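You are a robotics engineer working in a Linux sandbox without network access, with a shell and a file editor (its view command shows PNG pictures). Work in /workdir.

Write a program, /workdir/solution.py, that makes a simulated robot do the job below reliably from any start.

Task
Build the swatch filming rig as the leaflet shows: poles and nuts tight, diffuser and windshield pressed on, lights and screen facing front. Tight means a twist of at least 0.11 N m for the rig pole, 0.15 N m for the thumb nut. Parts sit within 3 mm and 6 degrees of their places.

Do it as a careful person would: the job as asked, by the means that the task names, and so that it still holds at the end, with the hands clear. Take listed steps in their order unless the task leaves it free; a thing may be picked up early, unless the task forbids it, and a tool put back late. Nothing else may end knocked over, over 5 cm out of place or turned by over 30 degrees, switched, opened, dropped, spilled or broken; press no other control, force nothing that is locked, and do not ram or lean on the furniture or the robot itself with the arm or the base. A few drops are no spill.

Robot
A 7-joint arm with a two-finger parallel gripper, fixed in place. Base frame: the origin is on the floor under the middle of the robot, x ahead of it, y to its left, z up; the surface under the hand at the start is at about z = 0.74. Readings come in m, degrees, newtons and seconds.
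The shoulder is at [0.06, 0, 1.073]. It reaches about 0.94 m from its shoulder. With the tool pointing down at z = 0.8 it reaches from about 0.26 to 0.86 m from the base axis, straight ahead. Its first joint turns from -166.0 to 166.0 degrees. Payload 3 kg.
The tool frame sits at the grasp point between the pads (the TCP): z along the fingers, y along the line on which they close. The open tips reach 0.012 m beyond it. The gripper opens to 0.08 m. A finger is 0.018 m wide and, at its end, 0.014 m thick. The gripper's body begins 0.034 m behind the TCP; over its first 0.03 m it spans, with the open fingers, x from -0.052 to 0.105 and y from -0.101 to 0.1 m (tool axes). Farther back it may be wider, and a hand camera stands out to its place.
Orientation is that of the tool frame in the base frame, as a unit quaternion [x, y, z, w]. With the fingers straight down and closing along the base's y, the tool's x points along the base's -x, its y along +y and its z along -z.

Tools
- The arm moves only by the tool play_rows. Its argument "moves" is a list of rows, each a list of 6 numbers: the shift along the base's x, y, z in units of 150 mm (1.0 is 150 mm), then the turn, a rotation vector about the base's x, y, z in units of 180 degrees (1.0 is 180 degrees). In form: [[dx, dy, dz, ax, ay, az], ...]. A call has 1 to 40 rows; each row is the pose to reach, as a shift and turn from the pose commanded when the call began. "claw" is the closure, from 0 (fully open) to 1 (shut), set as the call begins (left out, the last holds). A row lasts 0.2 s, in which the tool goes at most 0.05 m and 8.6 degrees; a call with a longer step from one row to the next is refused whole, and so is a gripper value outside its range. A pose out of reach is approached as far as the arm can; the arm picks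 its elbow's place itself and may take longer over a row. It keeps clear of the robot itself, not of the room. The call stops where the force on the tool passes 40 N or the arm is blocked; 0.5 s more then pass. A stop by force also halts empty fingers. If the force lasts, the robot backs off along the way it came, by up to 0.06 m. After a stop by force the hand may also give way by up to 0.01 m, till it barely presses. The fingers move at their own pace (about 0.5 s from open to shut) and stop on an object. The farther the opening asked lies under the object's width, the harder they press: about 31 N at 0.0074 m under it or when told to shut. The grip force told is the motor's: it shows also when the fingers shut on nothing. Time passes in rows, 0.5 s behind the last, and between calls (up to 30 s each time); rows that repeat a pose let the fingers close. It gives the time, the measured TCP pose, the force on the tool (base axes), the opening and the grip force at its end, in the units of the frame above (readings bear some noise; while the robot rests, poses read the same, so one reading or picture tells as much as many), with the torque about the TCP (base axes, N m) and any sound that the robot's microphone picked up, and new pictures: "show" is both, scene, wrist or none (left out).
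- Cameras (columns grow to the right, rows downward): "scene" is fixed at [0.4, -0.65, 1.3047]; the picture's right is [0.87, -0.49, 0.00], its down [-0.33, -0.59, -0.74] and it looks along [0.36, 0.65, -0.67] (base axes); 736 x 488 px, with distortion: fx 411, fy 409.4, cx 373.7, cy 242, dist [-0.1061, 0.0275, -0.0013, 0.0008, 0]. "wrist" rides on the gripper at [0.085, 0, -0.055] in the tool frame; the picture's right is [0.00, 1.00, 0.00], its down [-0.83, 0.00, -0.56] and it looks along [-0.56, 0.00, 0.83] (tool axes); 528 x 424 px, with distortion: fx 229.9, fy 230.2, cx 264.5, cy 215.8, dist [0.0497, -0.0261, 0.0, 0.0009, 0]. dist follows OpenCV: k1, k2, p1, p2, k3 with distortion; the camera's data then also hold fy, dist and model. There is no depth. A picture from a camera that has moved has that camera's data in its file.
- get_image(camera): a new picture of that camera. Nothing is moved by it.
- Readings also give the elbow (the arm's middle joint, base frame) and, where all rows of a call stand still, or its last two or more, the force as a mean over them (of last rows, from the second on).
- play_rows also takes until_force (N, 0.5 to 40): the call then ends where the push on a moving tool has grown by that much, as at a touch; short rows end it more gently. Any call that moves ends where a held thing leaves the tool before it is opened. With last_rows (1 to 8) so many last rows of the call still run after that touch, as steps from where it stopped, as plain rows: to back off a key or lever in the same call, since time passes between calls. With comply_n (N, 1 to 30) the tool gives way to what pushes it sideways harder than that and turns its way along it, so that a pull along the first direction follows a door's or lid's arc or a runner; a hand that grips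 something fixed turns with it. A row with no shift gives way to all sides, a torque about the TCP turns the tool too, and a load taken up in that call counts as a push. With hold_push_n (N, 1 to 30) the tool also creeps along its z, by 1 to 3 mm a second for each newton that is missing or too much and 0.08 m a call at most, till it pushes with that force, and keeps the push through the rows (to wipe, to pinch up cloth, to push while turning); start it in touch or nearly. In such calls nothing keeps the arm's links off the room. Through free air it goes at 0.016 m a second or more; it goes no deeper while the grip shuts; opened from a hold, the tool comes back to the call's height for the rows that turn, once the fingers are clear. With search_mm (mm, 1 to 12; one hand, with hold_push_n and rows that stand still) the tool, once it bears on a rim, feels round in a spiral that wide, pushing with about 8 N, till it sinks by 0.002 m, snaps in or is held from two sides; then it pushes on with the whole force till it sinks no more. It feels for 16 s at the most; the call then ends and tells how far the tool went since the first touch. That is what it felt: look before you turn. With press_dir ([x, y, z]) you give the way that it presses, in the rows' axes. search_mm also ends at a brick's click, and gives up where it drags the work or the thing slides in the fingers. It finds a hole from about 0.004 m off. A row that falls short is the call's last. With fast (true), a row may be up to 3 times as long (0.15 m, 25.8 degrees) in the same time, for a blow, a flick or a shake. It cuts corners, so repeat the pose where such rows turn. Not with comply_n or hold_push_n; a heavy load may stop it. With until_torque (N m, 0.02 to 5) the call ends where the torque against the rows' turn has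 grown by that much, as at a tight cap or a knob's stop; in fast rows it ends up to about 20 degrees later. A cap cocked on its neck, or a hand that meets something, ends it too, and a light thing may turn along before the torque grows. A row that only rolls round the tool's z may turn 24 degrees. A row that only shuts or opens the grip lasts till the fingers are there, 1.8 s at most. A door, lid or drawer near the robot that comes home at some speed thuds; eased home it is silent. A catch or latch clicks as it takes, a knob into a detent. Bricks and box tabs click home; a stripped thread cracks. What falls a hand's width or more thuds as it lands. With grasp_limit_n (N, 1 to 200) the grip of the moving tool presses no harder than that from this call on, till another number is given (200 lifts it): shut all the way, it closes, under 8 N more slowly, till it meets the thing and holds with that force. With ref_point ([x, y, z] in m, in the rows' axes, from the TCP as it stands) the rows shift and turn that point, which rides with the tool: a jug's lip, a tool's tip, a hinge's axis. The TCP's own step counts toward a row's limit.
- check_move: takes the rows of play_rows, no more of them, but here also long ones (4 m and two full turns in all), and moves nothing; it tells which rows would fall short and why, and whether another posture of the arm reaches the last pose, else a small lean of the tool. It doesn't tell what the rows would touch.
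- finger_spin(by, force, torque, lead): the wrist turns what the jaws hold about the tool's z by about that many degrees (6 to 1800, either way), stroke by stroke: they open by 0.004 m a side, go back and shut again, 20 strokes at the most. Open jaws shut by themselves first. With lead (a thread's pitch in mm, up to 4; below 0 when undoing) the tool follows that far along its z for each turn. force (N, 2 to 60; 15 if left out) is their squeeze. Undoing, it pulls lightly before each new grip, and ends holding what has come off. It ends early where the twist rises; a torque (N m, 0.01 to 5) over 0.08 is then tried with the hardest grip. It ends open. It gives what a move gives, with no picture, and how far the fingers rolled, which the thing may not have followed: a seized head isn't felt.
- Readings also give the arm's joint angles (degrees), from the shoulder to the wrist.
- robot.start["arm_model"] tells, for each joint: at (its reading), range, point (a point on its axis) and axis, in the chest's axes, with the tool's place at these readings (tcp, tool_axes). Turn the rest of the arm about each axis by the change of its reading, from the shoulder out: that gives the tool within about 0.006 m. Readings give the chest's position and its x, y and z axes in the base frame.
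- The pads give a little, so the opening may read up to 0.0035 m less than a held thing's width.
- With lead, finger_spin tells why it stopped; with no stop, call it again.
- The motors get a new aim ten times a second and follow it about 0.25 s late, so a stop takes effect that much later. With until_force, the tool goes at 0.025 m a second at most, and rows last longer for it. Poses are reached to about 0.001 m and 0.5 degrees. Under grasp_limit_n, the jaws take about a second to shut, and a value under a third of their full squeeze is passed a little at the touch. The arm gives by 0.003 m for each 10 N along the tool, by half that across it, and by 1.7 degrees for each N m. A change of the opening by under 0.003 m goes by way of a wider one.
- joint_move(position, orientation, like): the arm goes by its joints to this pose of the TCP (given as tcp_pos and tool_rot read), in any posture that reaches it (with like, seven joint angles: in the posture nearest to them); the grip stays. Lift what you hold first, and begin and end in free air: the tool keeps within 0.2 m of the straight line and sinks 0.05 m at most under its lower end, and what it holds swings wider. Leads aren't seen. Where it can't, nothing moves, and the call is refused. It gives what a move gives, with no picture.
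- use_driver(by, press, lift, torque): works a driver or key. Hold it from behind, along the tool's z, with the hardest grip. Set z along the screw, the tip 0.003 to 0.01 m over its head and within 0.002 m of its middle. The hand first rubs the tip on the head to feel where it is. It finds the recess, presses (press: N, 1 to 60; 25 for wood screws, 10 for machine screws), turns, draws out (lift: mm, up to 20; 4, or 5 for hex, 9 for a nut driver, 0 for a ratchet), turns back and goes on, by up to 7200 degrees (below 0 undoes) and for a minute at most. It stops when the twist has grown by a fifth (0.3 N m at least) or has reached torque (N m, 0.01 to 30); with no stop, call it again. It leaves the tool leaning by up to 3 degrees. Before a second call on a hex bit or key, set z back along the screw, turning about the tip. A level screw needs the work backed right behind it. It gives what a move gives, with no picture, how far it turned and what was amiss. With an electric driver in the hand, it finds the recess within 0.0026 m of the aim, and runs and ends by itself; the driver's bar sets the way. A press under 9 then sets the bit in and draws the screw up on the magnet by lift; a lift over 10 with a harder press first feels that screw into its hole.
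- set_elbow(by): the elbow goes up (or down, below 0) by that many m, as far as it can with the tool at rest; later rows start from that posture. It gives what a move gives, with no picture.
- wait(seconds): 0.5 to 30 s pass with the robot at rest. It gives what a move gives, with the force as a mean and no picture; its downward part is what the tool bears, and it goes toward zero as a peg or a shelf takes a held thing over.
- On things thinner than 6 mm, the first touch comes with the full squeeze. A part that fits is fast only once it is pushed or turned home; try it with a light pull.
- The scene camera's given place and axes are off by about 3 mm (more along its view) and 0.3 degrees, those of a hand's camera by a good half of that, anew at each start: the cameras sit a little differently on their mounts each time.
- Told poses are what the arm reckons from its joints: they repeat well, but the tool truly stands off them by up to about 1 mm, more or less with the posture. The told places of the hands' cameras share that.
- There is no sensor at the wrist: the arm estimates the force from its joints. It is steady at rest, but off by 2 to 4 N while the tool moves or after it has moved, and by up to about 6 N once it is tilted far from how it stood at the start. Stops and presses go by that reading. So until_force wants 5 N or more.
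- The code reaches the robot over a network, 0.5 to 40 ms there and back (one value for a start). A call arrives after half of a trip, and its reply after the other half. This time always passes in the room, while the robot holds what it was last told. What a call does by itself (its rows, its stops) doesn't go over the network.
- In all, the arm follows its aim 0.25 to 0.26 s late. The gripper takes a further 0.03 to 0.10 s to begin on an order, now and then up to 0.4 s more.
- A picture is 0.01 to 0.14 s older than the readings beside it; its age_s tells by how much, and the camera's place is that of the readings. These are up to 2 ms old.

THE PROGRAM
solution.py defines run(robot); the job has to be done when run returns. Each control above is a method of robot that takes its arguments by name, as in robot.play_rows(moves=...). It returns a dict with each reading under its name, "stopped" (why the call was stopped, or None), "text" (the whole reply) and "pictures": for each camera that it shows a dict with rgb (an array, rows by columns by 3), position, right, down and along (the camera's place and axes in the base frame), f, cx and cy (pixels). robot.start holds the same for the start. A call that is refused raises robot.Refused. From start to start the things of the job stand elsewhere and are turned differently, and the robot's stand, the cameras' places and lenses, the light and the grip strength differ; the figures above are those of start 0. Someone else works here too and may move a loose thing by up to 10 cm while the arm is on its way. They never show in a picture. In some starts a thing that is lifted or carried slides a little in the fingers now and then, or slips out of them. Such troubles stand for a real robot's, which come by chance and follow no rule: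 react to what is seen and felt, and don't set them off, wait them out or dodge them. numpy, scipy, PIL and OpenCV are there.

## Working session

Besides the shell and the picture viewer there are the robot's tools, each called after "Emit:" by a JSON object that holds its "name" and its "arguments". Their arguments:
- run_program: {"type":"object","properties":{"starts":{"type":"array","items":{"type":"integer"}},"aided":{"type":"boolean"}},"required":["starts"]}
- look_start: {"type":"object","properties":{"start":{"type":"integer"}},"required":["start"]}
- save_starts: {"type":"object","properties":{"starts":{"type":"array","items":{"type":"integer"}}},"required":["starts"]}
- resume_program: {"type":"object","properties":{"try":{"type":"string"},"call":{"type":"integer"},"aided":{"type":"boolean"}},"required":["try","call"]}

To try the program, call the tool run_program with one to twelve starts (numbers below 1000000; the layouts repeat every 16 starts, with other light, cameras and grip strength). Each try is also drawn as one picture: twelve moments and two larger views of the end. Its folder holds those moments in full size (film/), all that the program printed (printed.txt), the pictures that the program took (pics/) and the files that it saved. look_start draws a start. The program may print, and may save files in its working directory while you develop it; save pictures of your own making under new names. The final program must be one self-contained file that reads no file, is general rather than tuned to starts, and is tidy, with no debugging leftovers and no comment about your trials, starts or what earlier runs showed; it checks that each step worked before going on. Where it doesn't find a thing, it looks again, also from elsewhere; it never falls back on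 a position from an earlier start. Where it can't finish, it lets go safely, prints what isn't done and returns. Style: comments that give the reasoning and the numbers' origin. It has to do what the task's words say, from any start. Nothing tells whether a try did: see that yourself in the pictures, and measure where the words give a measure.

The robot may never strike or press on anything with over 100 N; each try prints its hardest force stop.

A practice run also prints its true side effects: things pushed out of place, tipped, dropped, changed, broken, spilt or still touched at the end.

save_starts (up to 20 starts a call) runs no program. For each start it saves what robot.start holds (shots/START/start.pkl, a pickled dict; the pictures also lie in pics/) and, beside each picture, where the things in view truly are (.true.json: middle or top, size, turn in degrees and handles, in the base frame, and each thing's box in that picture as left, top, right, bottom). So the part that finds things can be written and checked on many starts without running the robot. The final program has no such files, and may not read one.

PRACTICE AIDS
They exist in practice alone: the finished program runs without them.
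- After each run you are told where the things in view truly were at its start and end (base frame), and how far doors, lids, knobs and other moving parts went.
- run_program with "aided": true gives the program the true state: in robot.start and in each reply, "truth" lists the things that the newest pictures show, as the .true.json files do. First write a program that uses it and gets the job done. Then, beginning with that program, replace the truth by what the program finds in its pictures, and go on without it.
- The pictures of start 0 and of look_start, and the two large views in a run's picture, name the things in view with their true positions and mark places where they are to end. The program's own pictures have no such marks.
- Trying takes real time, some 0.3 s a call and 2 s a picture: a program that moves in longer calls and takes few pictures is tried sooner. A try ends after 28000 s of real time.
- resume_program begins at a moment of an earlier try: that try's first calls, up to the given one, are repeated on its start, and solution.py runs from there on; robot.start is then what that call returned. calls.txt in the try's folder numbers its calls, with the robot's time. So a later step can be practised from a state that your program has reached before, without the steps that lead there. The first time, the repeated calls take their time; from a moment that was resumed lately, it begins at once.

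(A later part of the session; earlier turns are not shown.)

View /workdir/pics/a.png

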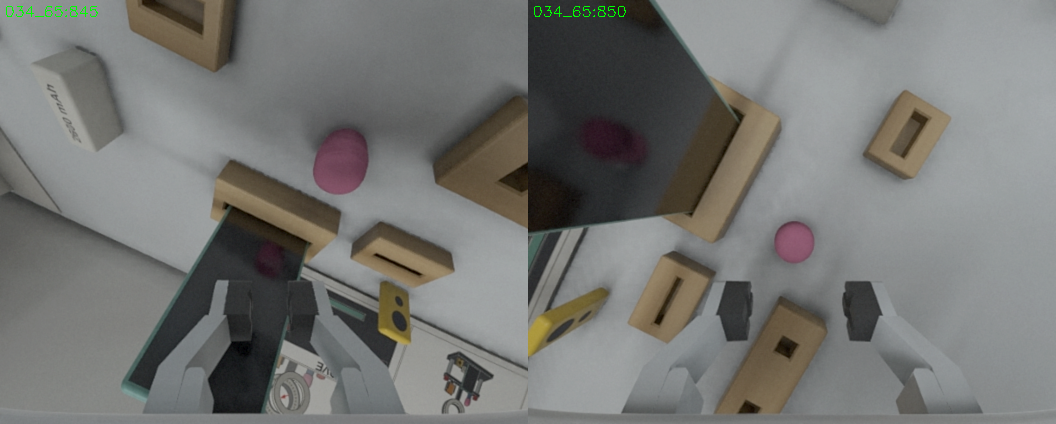

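```bash
cd /workdir; wc -l src/*.py; cat src/g_build.py
```

```text
   339 src/a_geom.py
   151 src/b_parts.py
    42 src/base0.py
   227 src/c_view.py
   204 src/d_arm.py
    43 src/dev0.py
   103 src/dev1.py
   332 src/e_plan.py
   286 src/f_find.py
   697 src/g_build.py
  2424 total


# ----------------------------------------------------------------------------- looking about

HIGH = 1060.0       # at this height the fingers pass over the leaflet, the tallest thing on the table


class Workplace:
    """What is known of the things on the table, and how the arm gets about and looks at them."""

    def __init__(self, robot):
        self.robot, self.arm, self.kinematics = robot, Arm(robot), Kinematics(robot.start)
        self.mount = Mount(robot.start["pictures"]["wrist"], self.arm.pose)
        self.rig, self.loose, self.fixtures = {}, [], []
        self.borders, self.clutter = [], np.zeros((0, 3))
        self.held, self.width = None, 0
        self.views, self.stations, self.surveyed = [], [], False

    @property
    def foot(self):
        return self.rig["foot"]

    def bodies(self, *without):
        return [body for body in [*self.rig.values(), *self.loose, *self.fixtures] if body not in without]

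    def room(self, *without):
        return Room(self.kinematics, self.bodies(*without), self.borders, self.clutter)

    def check(self, arrived=True):
        if self.held and self.arm.gap < max(self.width - 6, 1.2):
            raise Trouble(f"the {self.held.shape.name} slipped out of the grip")
        if not arrived:
            raise Trouble(f"the arm fell short ({self.arm.reply['stopped']})")

    def move(self, pose, step=30.0, **options):
        self.check(self.arm.move(pose, step, **options))

    def swing(self, pose, posture, halvings=3):
        """Goes by the joints. A long move, or one that the arm won't make, is made in halves."""
        arm = self.arm
        if np.abs(posture - arm.joints).max() < 130:
            arrived = arm.swing(pose, posture)
            self.check(arrived or (halvings and not arm.reply["stopped"]))
            if arrived:
                return
            halvings -= 1
        middle = (arm.joints + posture) / 2
        self.swing(self.kinematics.forward(middle[None])[0][0], middle, halvings)
        self.swing(pose, posture, halvings)

    def travel(self, pose, posture, *shunned):
        arm, room = self.arm, Room(self.kinematics, [*self.bodies(), *shunned], self.borders, self.clutter)
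        posture = self.kinematics.follow(pose, posture)[0][0]
        stops = room.route(arm.pose, arm.joints, pose, posture, round(arm.gap), self.held)
        if stops is None:
            raise Trouble("there is no clear way for the arm")
        for stop in stops:
            self.swing(*stop)

    def look(self):
        picture = self.robot.get_image(camera="wrist")["pictures"]["wrist"]
        riders = [Body(hand_in_view(round(self.arm.gap)), np.eye(4))] + [self.held] * bool(self.held)
        return View(picture, self.mount, self.arm.pose, [Body(b.shape, self.arm.pose @ b.pose) for b in riders])

    def look_again(self, body, views, **options):
        """One more picture of a body, from another side."""
        target = thinned(body.points, body.shape.radius / 2)
        stop = self.room().viewpoint(target, views, round(self.arm.gap), self.bodies(body), **options)
        if stop:
            self.travel(*stop)
        return self.look()

    def look_round(self, spot, height=HIGH):
        """Four pictures a quarter turn apart, from as nearly over a spot as reach and room allow."""
        shoulder, room, views = self.kinematics.shoulder, self.room(), []
        spot = spot * (X + Y) + height * Z
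        handy = shoulder + 450 * unit((self.foot.middle - shoulder) * (X + Y) if self.rig else X)
        places = [spot + part * (handy - spot) * (X + Y) + up * Z for part in spread(0, 1, 0.1) for up in range(0, 200, 30)]
        places.sort(key=lambda place: norm(place - spot))
        rolls = self.kinematics.limits[:, 6].mean() + np.array([-135, -45, 45, 135])
        for roll in rolls[::1 if self.arm.joints[6] < rolls.mean() else -1]:
            poses = np.array([shift(place) @ turn(Z, bearing(place - shoulder) - roll) @ DOWN for place in places])
            postures, ease = self.kinematics.inverse(poses)
            usable = (ease > 0.6) & (room.clearance(poses, postures, round(self.arm.gap), self.held) >= AMPLE)
            if usable.any():
                self.travel(poses[usable.argmax()], postures[usable.argmax()])
                views.append(self.look())
        return views

    def look_further(self):
        station = self.stations.pop(0)
        self.views += self.look_round(station, max(station[2], HIGH))

    def sight(self, kind, others, props=(), enough=1.0):
        """Finds a thing (with any holder), looking from further stations until it shows well enough."""
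        while True:
            rating, found = Search(self.views, self.borders, self.fixtures[:1]).find(kind, others, props)
            # With few pictures a look-alike is easily taken for it.
            if rating > min(enough, SURE if self.stations and len(self.views) < 12 else SEEN):
                return found
            if not self.stations:
                raise Trouble(f"the {kind.name} is nowhere to be seen")
            self.look_further()

    def find_part(self, kind):
        holders = [body for body in self.fixtures if any(body.shape is rest.holder for rest in kind.rests)]
        part, *holder = self.sight(kind, self.bodies(*holders), self.bodies() * self.surveyed)
        self.loose.append(part)
        if holder:
            self.fixtures = [body for body in self.fixtures if body not in holders] + holder
        return part

    def find_missing(self):
        """Finds the parts still wanted, the showy ones first, so that they aren't taken for the pale ones."""
        known = Counter(body.shape for body in self.bodies() + [self.held] * bool(self.held))
        wanted = Counter(step.kind for step in STEPS) - known
        return [self.find_part(kind) for kind in (RING_LIGHT, BAR, PHONE, FILL_LIGHT, FILTER, NUT, WINDSHIELD, MICROPHONE,
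                                                  REMOTE, BATTERY, POLE, DIFFUSER) for _ in range(wanted[kind])]

    def examine(self, part):
        """Looks closely at a part that may have fallen, and finds it anew in those pictures."""
        for _ in range(3):
            close = [self.look()]
            for _ in range(2):
                close.append(self.look_again(part, close))
            self.views += close[1:]
            self.loose.remove(part)
            part, before = self.find_part(part.shape), part
            if norm(part.middle - before.middle) < 25:
                break
        # The windshield can't stand on its dome.
        if part.shape.telltale is not None and not (part.shape is WINDSHIELD and part.pose[2, 2] > 0.9):
            part.pose = right_way_up(part, close[1:])

    def stations_along_table(self):
        right, back = turn(Z, bearing(self.fixtures[0].pose[:3, 0]))[:3, :2].T
        return [self.fixtures[0].pose[:3, 3] + x * right - y * back
                for x, y in ((-280, 200), (230, 150), (480, 230), (0, 380), (0, 80), (350, 420), (-300, 420), (450, 0))]

    def survey(self):
        """Finds the foot, the leaflet, the table's edges and the parts, and calibrates the camera."""
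        scene, self.rig, self.loose, self.fixtures = self.robot.start["pictures"]["scene"], {}, [], []
        self.arm.move_by(max(HIGH - self.arm.pose[2, 3], 0) * Z, gap=FULL_GAP)
        self.views = [View(scene, Mount(scene, np.eye(4)), np.eye(4))]
        # Until the walls are known, the hand only goes over its own start and over the foot, which lies ahead.
        self.stations, self.borders = [self.arm.pose[:3, 3] + up * Z for up in (0, 100, 200)], [(-X, -150)]
        self.look_further()
        # Before calibration the pictures agree poorly, but nothing else is as large and dark as the foot.
        self.rig["foot"], = self.sight(FOOT, [], enough=0.3)
        over_foot = self.look_round(self.foot.middle)
        self.views = self.views[1:] + over_foot
        self.rig["foot"], = self.sight(FOOT, [], enough=0.3)
        calibrate([self.foot], over_foot)

        self.stations.insert(0, self.arm.pose[:3, 3] + 150 * Z)
        picture, = self.sight(LEAFLET_PICTURE, self.bodies())
        leaflet = Body(LEAFLET, picture.pose)
        fit([picture, leaflet], self.views, (2, 2, 1, 0, 0, 1.5), self.bodies())
        self.fixtures, self.borders = [leaflet], table_borders(self.views, leaflet, self.foot)
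        self.stations = self.stations_along_table()
        for _ in range(3):
            self.look_further()
        self.find_missing()
        self.clutter = other_things(self.views, self.bodies(), self.borders)

        # Pictures from two heights tell the camera's place from its tilt; close ones also tell the foot's front.
        self.views = self.look_round(self.foot.middle, 900)
        before = self.foot.middle
        self.find_rig()
        calibrate([self.foot], self.views + over_foot * bool(norm(self.foot.middle - before) < 6))
        self.surveyed = True

    def still_there(self, bodies):
        """Whether the newest pictures show some bodies about where they were; if so, they are set right."""
        first, others = Body(bodies[0].shape, bodies[0].pose), self.bodies(bodies[0])
        views = [view for view in best_views(first, self.views, others, 4) if self.in_plain_view(bodies[0], view, 520)]
        if views:
            if settle([first], views, others) < SEEN:
                return False
            change = first.pose @ inv(bodies[0].pose)
            for body in bodies:
                body.pose = change @ body.pose
        return True

    def in_plain_view(self, body, view, reach):
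        return norm(view.eye - body.middle) < reach and view.sees(body.points[:30], self.bodies(body)).mean() > 0.6

    def find_rig(self):
        if not self.still_there(list(self.rig.values())):
            self.move_rig(self.sight(FOOT, self.bodies(*self.rig.values()))[0].pose)

    def move_rig(self, pose):
        """Takes the foot to have this pose, and all that is on it to have gone along."""
        change = pose @ inv(self.foot.pose)
        for body in self.rig.values():
            body.pose = change @ body.pose

    def take_stock(self, near):
        """Checks where the things about a spot are, and finds any that are missing."""
        self.views, self.stations = [], [near, *self.stations_along_table()]
        self.look_further()
        self.find_rig()
        self.loose = [part for part in self.loose if self.still_there([part])]
        for part in self.find_missing():
            self.examine(part)

    def confirm(self, body, view):
        """Checks that a body shows where it is expected."""
        shifts = np.mgrid[-4:5:2, -4:5:2, :1].reshape(3, -1).T
        if self.in_plain_view(body, view, 400):
            # The phone's outline doesn't tell its screen from its back.
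            ratings = [rate(Body(body.shape, body.pose @ turn(Z, by)), [view], self.bodies(body), shifts).max()
                       for by in (0, 180)[:1 + (body.shape is PHONE)]]
            if ratings[0] < max(GONE, ratings[-1] / 1.3):
                raise Trouble(f"the {body.shape.name} doesn't show as it was thought to stand")

    def lean_on_rig(self, name, views):
        """How a part leans on the rig, as a turn about its own axes. One that doesn't show there is given up."""
        part = self.rig[name]
        leans = [0 * Z] + [RING_LEAN * axis for axis in (X, -X, Z, -Z) if part.shape is RING_LIGHT]
        group = [body for body in self.rig.values() if body is part or body.shape is DIFFUSER and leans[1:]]
        others = self.bodies(*group)

        def rating(lean, shown):
            bodies = [Body(body.shape, leaning(part.pose, lean) @ inv(part.pose) @ body.pose) for body in group]
            fit(bodies, shown, (1.5,) * 6, others)
            return rate(bodies[0], shown, others + bodies)[0]

        shown = best_views(part, [view for view in views if norm(view.eye - part.middle) < 450], others, 3)
        for looks in range(3):
            ratings = [rating(lean, shown) for lean in leans]
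            self.note("on", (name, ratings, len(shown)))
            if max(ratings) > GONE:
                return leans[np.argmax(ratings)]
            views.append(self.look_again(part, views))
            shown = views[-looks - 1:]
        self.rig = {name: body for name, body in self.rig.items() if body not in group}
        raise Trouble(f"the {name} isn't in its place")


# ----------------------------------------------------------------------------- the work

# Distances and directions by which a part is tried beside its measured place; the fits have 0.5 mm of play.
PECKS = [(0, 0)] + [(0.9, by) for by in (0, 180, 60, 240, 120, 300)] + [
    (1.8, by + back) for by in (0, 30, 150, 60, 120, 90) for back in (0, 180)]


def leaning(ring, lean):
    """The ring light's pose once it has tipped about its peg."""
    lever = (RING_PEG_END - PEG_LENGTH / 2) * Y
    return ring @ shift(-lever) @ turn(lean) @ shift(lever)


class Builder(Workplace):
    def __init__(self, robot):
        super().__init__(robot)
        self.seats, self.rig_views, self.hand_views, self.laid_aside = {"foot": np.eye(4)}, [], [], []
        self.hanging = False        # whether the diffuser is yet to be pressed on

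    def approach(self, part, plan):
        """Brings the open fingers to a part, measuring it anew at each stage."""
        arm = self.arm

        def tool(back=0.0, up=0.0):
            return shift(up * Z) @ part.pose @ plan.tool @ shift(-back * Z)

        def measure(view):
            self.confirm(part, view)
            views.append(view)
            turnable, propped = yaw_sector(part.shape, part.pose[2, :3]) > 90, askew(part.pose) > 0.002
            fit([part], views, (3, 3, 0.4 + propped, 2 * propped, 2 * propped, 4 * turnable), self.bodies())

        views, foreseen = [], self.look()
        foreseen.carrier, foreseen.covers = tool(BACK_OFF), [Body(hand_in_view(round(arm.gap)), tool(BACK_OFF))]
        measure(self.look_again(part, [foreseen]))
        arm.stay(gap=plan.gap)
        self.travel(tool(BACK_OFF, 50), plan.posture)
        measure(self.look())
        self.move(tool(BACK_OFF), 17)
        measure(self.look())
        arm.move(tool(), 4, until_force=8)
        try:
            self.check(norm(difference(arm.pose, tool())[0]) < 2.5)
            measure(self.look())
        except Trouble:
            self.back_off()
            raise
        arm.move(tool())

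    def back_off(self):
        """Draws the fingers back and lifts them; returns the pictures from on the way."""
        self.arm.move(self.arm.aim @ shift(-BACK_OFF * Z), 13)
        views = [self.look()]
        self.arm.move_by(50 * Z)
        return views + [self.look()]

    def let_go(self):
< truncated lines 310-409 >
...f.foot, views[0])
        self.rig_views += views
        self.measure_rig()
        guides = [self.rig[name] for name in step.guides]
        fit(guides, self.rig_views, (0.5, 0.5, 0.1, 0, 0, 0.5), self.bodies(), widths=(1.5, 1.2, 1))
        goal = guides[0].pose @ inv(self.seats[step.guides[0]]) @ seat
        if step.kind is DIFFUSER:
            return self.hang_diffuser(goal)
        try:
            self.insert(step, goal)
        except Trouble:
            self.arm.move_by((step.entry + 15) * Z, 4)
            raise
        if step.torque:
            self.screw(step)
        self.rig_views = self.let_go()
        self.rig[step.name], self.seats[step.name] = Body(step.kind, goal), seat
        self.rig_views.append(self.look_again(self.rig[step.name], self.rig_views))
        if step.torque:
            foot = Body(FOOT, self.foot.pose)
            settle([foot], self.rig_views, self.bodies(self.foot))
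            self.move_rig(foot.pose)
        self.measure_rig()
        self.note("left", goal)
        self.lean_on_rig(step.name, self.rig_views)

    def insert(self, step, goal):
        """Lowers the held part into its seat, or onto the start of its thread."""
        arm, seated = self.arm, goal @ inv(self.held.pose)

        def lower(force):
            arm.move_by((seated[2, 3] - 6 - arm.aim[2, 3]) * Z, 1.2, until_force=force)
            self.check()
            self.note("down", goal)
            return (arm.pose @ self.held.pose - goal)[2, 3]

        def pushed_home(force):
            short = lower(force) - rim_height + step.entry
            return arm.snapped if step.kind is WINDSHIELD else short < 2.5

        # A part that lands on the rim or jams is tried again a little to the side; sliding it would drag the rig.
        rim_height, tries = step.entry, [(*peck, 0) for peck in PECKS]
        if step.kind is MICROPHONE:
            # Its peg goes in if it is turned right to about 7 degrees.
            tries[7:7] = [(0, 0, twist) for twist in (17, -17, 25, -25)]
            tries[1:1] = [(0, 0, twist) for twist in (8, -8)]
        jams = 0
        for radius, direction, twist in tries:
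            aside = radius * turn(Z, direction)[:3, :3] @ np.cross(Z, seated[:3, 1])
            arm.move_by((seated[2, 3] + rim_height + 2.5 - arm.aim[2, 3]) * Z, 4)
            self.move(nudged(seated, aside + (rim_height + 2.5) * Z, twist * Z, goal[:3, 3]), 4)
            height = lower(6)
            if height > rim_height - 1.3:
                rim_height = max(rim_height, height - 1)
            elif step.torque or pushed_home(10) or pushed_home(18):
                return
            elif (jams := jams + 1) == 3:
                break
        raise Trouble(f"the {step.name} didn't go in")

    def hang_diffuser(self, before):
        """Leans the ring light back with the diffuser, and leaves that standing in its groove.

        It can't be pressed home so: the ring light tips at 1 N, and the catch takes 3 N.
        """
        arm, ring = self.arm, self.rig["ring light"].pose
        hold = shift(DIFFUSER_RADIUS * Y) @ turn(Z, bearing((inv(ring) @ before)[:3, 0])) @ inv(self.held.pose)

        def tool(height, tilt, beyond=1.5):
            # Leant a little beyond its rest, the ring light presses back on the diffuser.
            lower_edge = leaning(ring, -(RING_LEAN + beyond) * X) @ shift(0, height - DIFFUSER_RADIUS, RING_FACE + 0.5)
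            return lower_edge @ turn(X, tilt) @ hold

        # The lower edge goes in first and is let down till it bears, which centres it in the groove.
        self.move(shift(3 * Z) @ before @ inv(self.held.pose), 3)
        self.move(tool(3, 8), 1.2)
        arm.move(tool(-7, 8), 0.8, until_force=5)
        height = (hold @ inv(tool(0, 0)) @ arm.pose @ inv(hold))[1, 3]
        self.note("down", before)
        if not arm.reply["stopped"]:
            arm.move_by(50 * ring[:3, 2] + 8 * Z, 3)
            raise Trouble("the diffuser didn't catch in the groove")
        # It is laid flat; then the ring light is eased onto its rest, lest it spring forward when let go.
        self.check(arm.play([tool(height + 0.3, tilt) for tilt in spread(0, 8, 0.5)[::-1]]
                            + [tool(height + 0.3, 0, beyond) for beyond in spread(-0.5, 1.5, 0.25)[::-1]]))
        self.held, self.hanging = None, True
        self.rig["diffuser"] = Body(DIFFUSER, ring @ shift(RING_FACE * Z))
        arm.stay(3, gap=opening(self.width))
        self.rig_views = []
        for _ in range(2):
            arm.move_by(35 * ring[:3, 2], 4)
            self.rig_views.append(self.look())

    def press_diffuser(self):
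        """Pinches the hanging diffuser and the ring light together until the catch is heard."""
        for side in (0, 35, -35):
            if self.right_ring(self.lean_on_rig("ring light", self.rig_views), side) < RING_FACE + GROOVE + 2:
                del self.rig["diffuser"]
                raise Trouble("the diffuser has fallen off the ring light")
            if self.arm.snapped:
                self.hanging = False
                return
        raise Trouble("the diffuser didn't snap on")

    def right_ring(self, lean, side=0):
        """Pinches the ring light's rim from above, stands it upright and seats it; returns the width pinched."""
        arm, ring = self.arm, self.rig["ring light"]
        upright, gap = ring.pose, 45
        both = [body for body in self.rig.values() if body.shape in (RING_LIGHT, DIFFUSER)]
        round_by, flips = np.array(list(itertools.product(range(-60, 61, 15), (0, 180)))).T
        grasps = np.array([turn(Z, by) @ shift(0, 52, 14) @ turn(X, 90) @ turn(Z, flip) for by, flip in zip(round_by, flips)])
        costs, postures = self.room(*both).costs(leaning(upright, lean) @ grasps, gap)
        best = (costs + np.abs(round_by - side) / 30).argmin()
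        if np.isinf(costs[best]):
            raise Trouble("the hand can't get at the ring light's rim")
        path = [leaning(upright, share * lean) @ grasps[best] for share in np.linspace(1, 0, 18)]
        arm.stay(gap=gap)
        self.travel(path[0] @ shift(-60 * Z), postures[best], Body(RING_LIGHT, leaning(upright, lean)))
        try:
            self.move(path[0], 5)
            arm.stay(2, gap=0, grasp_limit_n=60)
            width = arm.gap
            self.check(arm.play(path))
            arm.move_by(-6 * Z, 1, until_force=6)
        finally:
            arm.stay(2, gap=gap)
            self.rig_views = self.back_off()
        return width

    def screw(self, step):
        """Turns the held part until it is tight: in long strokes if the hand has room to sweep all round."""
        arm, home = self.arm, self.arm.aim
        poses = np.array([home @ turn(Z, by) for by in range(0, 360, 10)])
        postures = self.kinematics.follow(poses, arm.joints)[0]
        roomy = self.room().clearance(poses, postures, opening(self.width)).min() > 4
        # A nut takes seven turns, a pole three.
        for _ in range(8 if roomy else 100):
            stopped = arm.spin(720 if roomy else 40, step.torque)
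            self.note("spin", home @ self.held.pose)
            if stopped:
                break
            # The hand wanders from stroke to stroke, and drags the rig along.
            roll = bearing((inv(home) @ arm.aim)[:3, 0]) if roomy else 0
            arm.move(shift((arm.aim - home)[2, 3] * Z) @ home @ turn(Z, roll))
        if "torque asked for" not in str(stopped):
            self.let_go()
            raise Trouble(f"the {step.name} didn't come tight ({stopped})")

    def set_down(self, target):
        kind = self.held.shape
        target, _ = self.bring(target, Z, 8)
        self.arm.move(shift(-0.5 * Z) @ target @ inv(self.held.pose), 1, until_force=5)
        self.check()
        self.note("set", target)
        self.let_go()
        if askew(target) > 0.1:
            self.take_stock(target[:3, 3])
        else:
            self.loose.append(Body(kind, target))

    def put_away(self):
        """Sets what is held, or still hangs in the fingers, down on a free spot."""
        kind, room = self.held.shape, self.room()
        if self.arm.gap < 1.2:
            self.held = None
            return
        if self.arm.gap < self.width - 6:
            # It has slid down to a thinner end, such as a pole's stud.
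            top = Body(kind, self.arm.pose @ self.held.pose).points[:, 2].max()
            self.held.pose = inv(self.arm.pose) @ shift((self.arm.pose[2, 3] - top) * Z) @ self.arm.pose @ self.held.pose
            self.width = self.arm.gap
        for ups in (kind.steady, [rest.up for rest in kind.rests]):
            targets = [shift(*spot, 0) @ turn(Z, yaw) @ kind.resting(up)
                       for spot in room.free_spots(kind.radius) for up in ups for yaw in range(0, 360, 30)]
            options = [self.aim_at(target)[:2] for target in targets if room.box_gaps(target[None], kind)[0].min() > 12]
            cost, target = min(options, key=lambda option: option[0], default=(np.inf, None))
            if np.isfinite(cost):
                return self.set_down(target)
        raise Trouble(f"there is no place to set the {kind.name} down")

    def make_room_for_screwing(self):
        """Shoves the foot by a few cm if the hand can't stand upright over both its studs."""
        def cost_at(pose):
            return sum(room.grasp_costs(step.kind, pose @ step.seat, False, True)[0].min() for step in STEPS if step.torque)

        room = self.room(self.foot)
        if cost_at(self.foot.pose) > 2 * AWKWARD:
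            plan = plan_shove(room, self.foot, cost_at, 40)
            if plan.cost < cost_at(self.foot.pose):
                self.shove(self.foot, plan)

    def clear_way(self, step, part):
        """Lays aside the neighbour that keeps the hand from a part or its place."""
        goal, options = self.goal_of(step), [(Plan(), None)]
        for other in self.loose:
            near = min(norm(other.middle - spot) for spot in (part.middle, goal[:3, 3])) < 150 + other.shape.radius
            if near and other is not part and other.shape not in self.laid_aside:
                onward = plan_transfer(self.room(part, other), part, goal, bool(step.torque)).cost
                if np.isfinite(onward):
                    its = next(its for its in STEPS if its.kind is other.shape and its.name not in self.rig)
                    plan = plan_transfer(self.room(other), other, self.goal_of(its), bool(its.torque),
                                         self.room().free_spots(other.shape.radius))
                    options.append((plan._replace(cost=plan.cost + onward), other))
        plan, other = min(options, key=lambda option: option[0].cost)
        if np.isinf(plan.cost):
            # The part may not be where and as it is thought to be.
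            self.loose.remove(part)
            self.take_stock(part.middle)
            raise Trouble(f"the hand can't get at the {step.name} or its place")
        self.laid_aside.append(other.shape)
        return plan, other

    def advance(self, steps):
        """Makes one move towards the first of a panel's steps that can be taken without much bother."""
        options = []
        for step in steps:
            options += [(plan_transfer(self.room(part), part, self.goal_of(step), bool(step.torque)), step, part)
                        for part in self.loose if part.shape is step.kind]
            plan, chosen, part = min(options, key=lambda option: option[0].cost)
            if plan.cost < 5 * AWKWARD:
                break
        if np.isinf(plan.cost):
            plan, part = self.clear_way(chosen, part)
        if plan.way is not None:
            return self.shove(part, plan)
        self.pick(part, plan)
        return self.put_on(chosen) if plan.target is None else self.set_down(plan.target)

    def inspect(self, views):
        """Checks that all that was put on the rig is still there, and that the ring light stands upright."""
        for name in [name for name in self.rig if name not in ("foot", "diffuser")]:
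            lean = self.lean_on_rig(name, views)
            if lean.any():
                self.right_ring(lean)
                raise Trouble("the ring light was leaning")

    def recover(self):
        """Frees the hand and finds out how things stand now."""
        near, self.rig_views = self.arm.pose[:3, 3], []
        if self.held:
            self.put_away()
        self.arm.stay(gap=FULL_GAP)
        self.take_stock(near)
        self.inspect(self.views)

    def steps_left(self):
        return [step for step in STEPS if step.name not in self.rig or step.kind is DIFFUSER and self.hanging]

    def build(self):
        """Works through the leaflet; gives up after several failures with no part gained in between."""
        failures, troubled = Counter(), False
        for _ in range(8 * len(STEPS)):
            try:
                if not self.surveyed:
                    self.survey()
                elif troubled:
                    self.recover()
                if self.hanging and "diffuser" in self.rig:
                    self.press_diffuser()
                troubled, left = False, self.steps_left()
                if not left:
                    for name in ("foot", "cross bar", "ring light"):
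                        self.rig_views.append(self.look_again(self.rig[name], self.rig_views or self.views))
                    self.inspect(self.rig_views)
                    return self.park()
                if len(left) == len(STEPS):
                    self.make_room_for_screwing()
                self.advance([step for step in left if PANEL_OF[step.name] == PANEL_OF[left[0].name]])
            except Trouble as trouble:
                failures[len(self.rig)] += 1
                if failures[len(self.rig)] > 6:
                    raise
                print(f"Trying again: {trouble}.")
                troubled = True
        raise Trouble("the work doesn't get on")

    def park(self):
        """Takes the hand up, a good way over the finished rig."""
        toward = turn(Z, bearing(self.arm.pose[:3, 3] - self.kinematics.shoulder))
        pose = shift(*self.kinematics.shoulder[:2], HIGH + 180) @ toward @ shift(420 * X) @ DOWN
        self.travel(pose, self.kinematics.inverse(pose)[0][0])

    def give_up(self):
        """Leaves nothing in the hand: a part that fits nowhere is let go as low as the hand can sink."""
        if self.held:
            try:
                self.put_away()
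            except Trouble:
                self.arm.move_by((TABLE + 15 - self.arm.aim[2, 3]) * Z, 4, until_force=6)
                self.let_go()


def run(robot):
    builder = Builder(robot)
    try:
        builder.build()
        print("The rig is built.")
    except (Trouble, robot.Refused) as trouble:
        left = ", ".join(step.name for step in builder.steps_left()) or "the last check"
        print(f"Stopping, as {trouble}. Not done: {left}.")
        builder.give_up()
```

```bash
cd /workdir; sed -n 305,412p src/g_build.py
```

```text
        start = arm.pose
        # The heavy foot judders, which stops the arm; fingers that rise as they go don't add to its weight.
        rise = 12 * (body.shape is FOOT) * Z
        for _ in range(4):
            if arm.move(shift(plan.way + rise) @ start, 1.5, until_force=30):
                break
        body.pose = shift(difference(start, arm.pose)[0] * (X + Y) - 7 * unit(plan.way)) @ body.pose
        arm.move_by(-5 * unit(plan.way))
        self.back_off()
        self.rig_views = []
        self.take_stock(body.middle)

    def pick(self, part, plan):
        arm, self.width = self.arm, plan.gap - 2 * SLACK
        self.approach(part, plan)
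        if part.points[:, 2].max() < TABLE + 6:
            # The tips only get hold of so low an edge if they are right down on the table.
            arm.move_by(-4 * Z, 0.8, until_force=5)
        for _ in range(3):
            # A stop by force halts the fingers too.
            if arm.stay(2, gap=0, grasp_limit_n=60):
                break
        if not max(plan.width - 4.5, 1.2) < arm.gap < max(plan.width, self.width) + 3:
            gap = arm.gap
            self.let_go()
            raise Trouble(f"the fingers shut to {gap:.1f} mm on the {part.shape.name}")
        # The pads centre and align the part; it keeps only its errors within their plane.
        error = inv(arm.pose) @ part.pose @ plan.tool
        self.held = Body(part.shape, shift(error[:3, 3] * (X + Z)) @ turn(rotvec(error) * Y) @ inv(plan.grasp))
        self.width = max(plan.width, arm.gap)
        self.loose.remove(part)
        self.hand_views, arm.snapped = [self.look()], False
        self.move(shift(35 * Z) @ arm.aim, 9)
        if part.shape is MICROPHONE:
            self.measure_held([self.look()])

    def measure_held(self, views):
        """Finds how the held part sits in the hand; returns whether it has slid."""
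        held, earlier = self.held, self.hand_views
        downs = [-view.carrier[2, :3] for view in (earlier[0], views[0])]
        slide = slide_in_hand(held, earlier[0].from_hand(), [view.from_hand() for view in views],
                              downs[:1 + (angle(*downs) > 20)])
        self.hand_views = earlier + views if slide is None else views
        if slide is not None:
            held.pose = slide @ held.pose
        if held.shape is MICROPHONE:
            upper = Body(Shape(*MICROPHONE.solids[1:]), held.pose)
            views = [view.from_hand() for view in self.hand_views]
            fit([upper], views, (1, 0.5, 1, 0.2, 1, 0.2))
            held.pose = held.pose @ turn(Z, peg_turn(upper, views))
            self.note("peg", Body(MICROPHONE, self.arm.pose @ held.pose))
        return slide is not None

    def aim_at(self, goal):
        """Of the turns in which the held part fits its goal, the handiest: its cost, pose and the arm's posture."""
        goals = goal @ self.held.shape.alike
        # It may sit 1 mm deeper in the hand than planned, and is then let go that much higher.
        costs, postures = self.room().costs(shift(Z) @ goals @ inv(self.held.pose), opening(self.width))
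        # A first stroke with the whole of the wrist's roll before it gets a thread well started.
        costs += postures[:, 6] / 2000
        return costs.min(), goals[costs.argmin()], postures[costs.argmin()]

    def bring(self, goal, out, height):
        """Carries the held part to a height off its goal; returns the goal as turned, and the last pictures."""
        for _ in range(3):
            cost, goal, posture = self.aim_at(goal)
            if np.isinf(cost):
                raise Trouble(f"the {self.held.shape.name} can't be placed as it is held")
            self.travel(shift((height + 35) * out) @ goal @ inv(self.held.pose), posture)
            views = [self.look()]
            self.arm.move_by(-35 * out, 5, until_force=8)
            self.check()
            views.append(self.look())
            if not self.measure_held(views):
                return goal, views
            self.arm.move_by(35 * out, 9)
        raise Trouble(f"the {self.held.shape.name} keeps sliding in the fingers")

    def measure_rig(self):
        """Brings the whole rig into line with the pictures taken since it was last touched."""
        self.move_rig(shift(*self.foot.pose[:2, 3], TABLE) @ turn(Z, bearing(self.foot.pose[:3, 0])))
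        fit(list(self.rig.values()), self.rig_views, (3, 3, 0.4, 0, 0, 2), self.bodies())

    def goal_of(self, step):
        # The diffuser is brought before the ring light, clear of the groove.
        return self.foot.pose @ step.seat @ shift(8 * (step.kind is DIFFUSER) * Z)

    def put_on(self, step):
        """Takes the held part to its seat on the rig, fastens it and checks that it stays there."""
        out = -self.foot.pose[:3, 1] if step.kind is DIFFUSER else Z
        goal, views = self.bring(self.goal_of(step), out, step.entry + 12)
        seat = inv(self.foot.pose) @ goal
        self.confirm(self.foot, views[0])
        self.rig_views += views
        self.measure_rig()
        guides = [self.rig[name] for name in step.guides]
        fit(guides, self.rig_views, (0.5, 0.5, 0.1, 0, 0, 0.5), self.bodies(), widths=(1.5, 1.2, 1))
        goal = guides[0].pose @ inv(self.seats[step.guides[0]]) @ seat
        if step.kind is DIFFUSER:
            return self.hang_diffuser(goal)
        try:
            self.insert(step, goal)
        except Trouble:
            self.arm.move_by((step.entry + 15) * Z, 4)
            raise
        if step.torque:
            self.screw(step)
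        self.rig_views = self.let_go()
```

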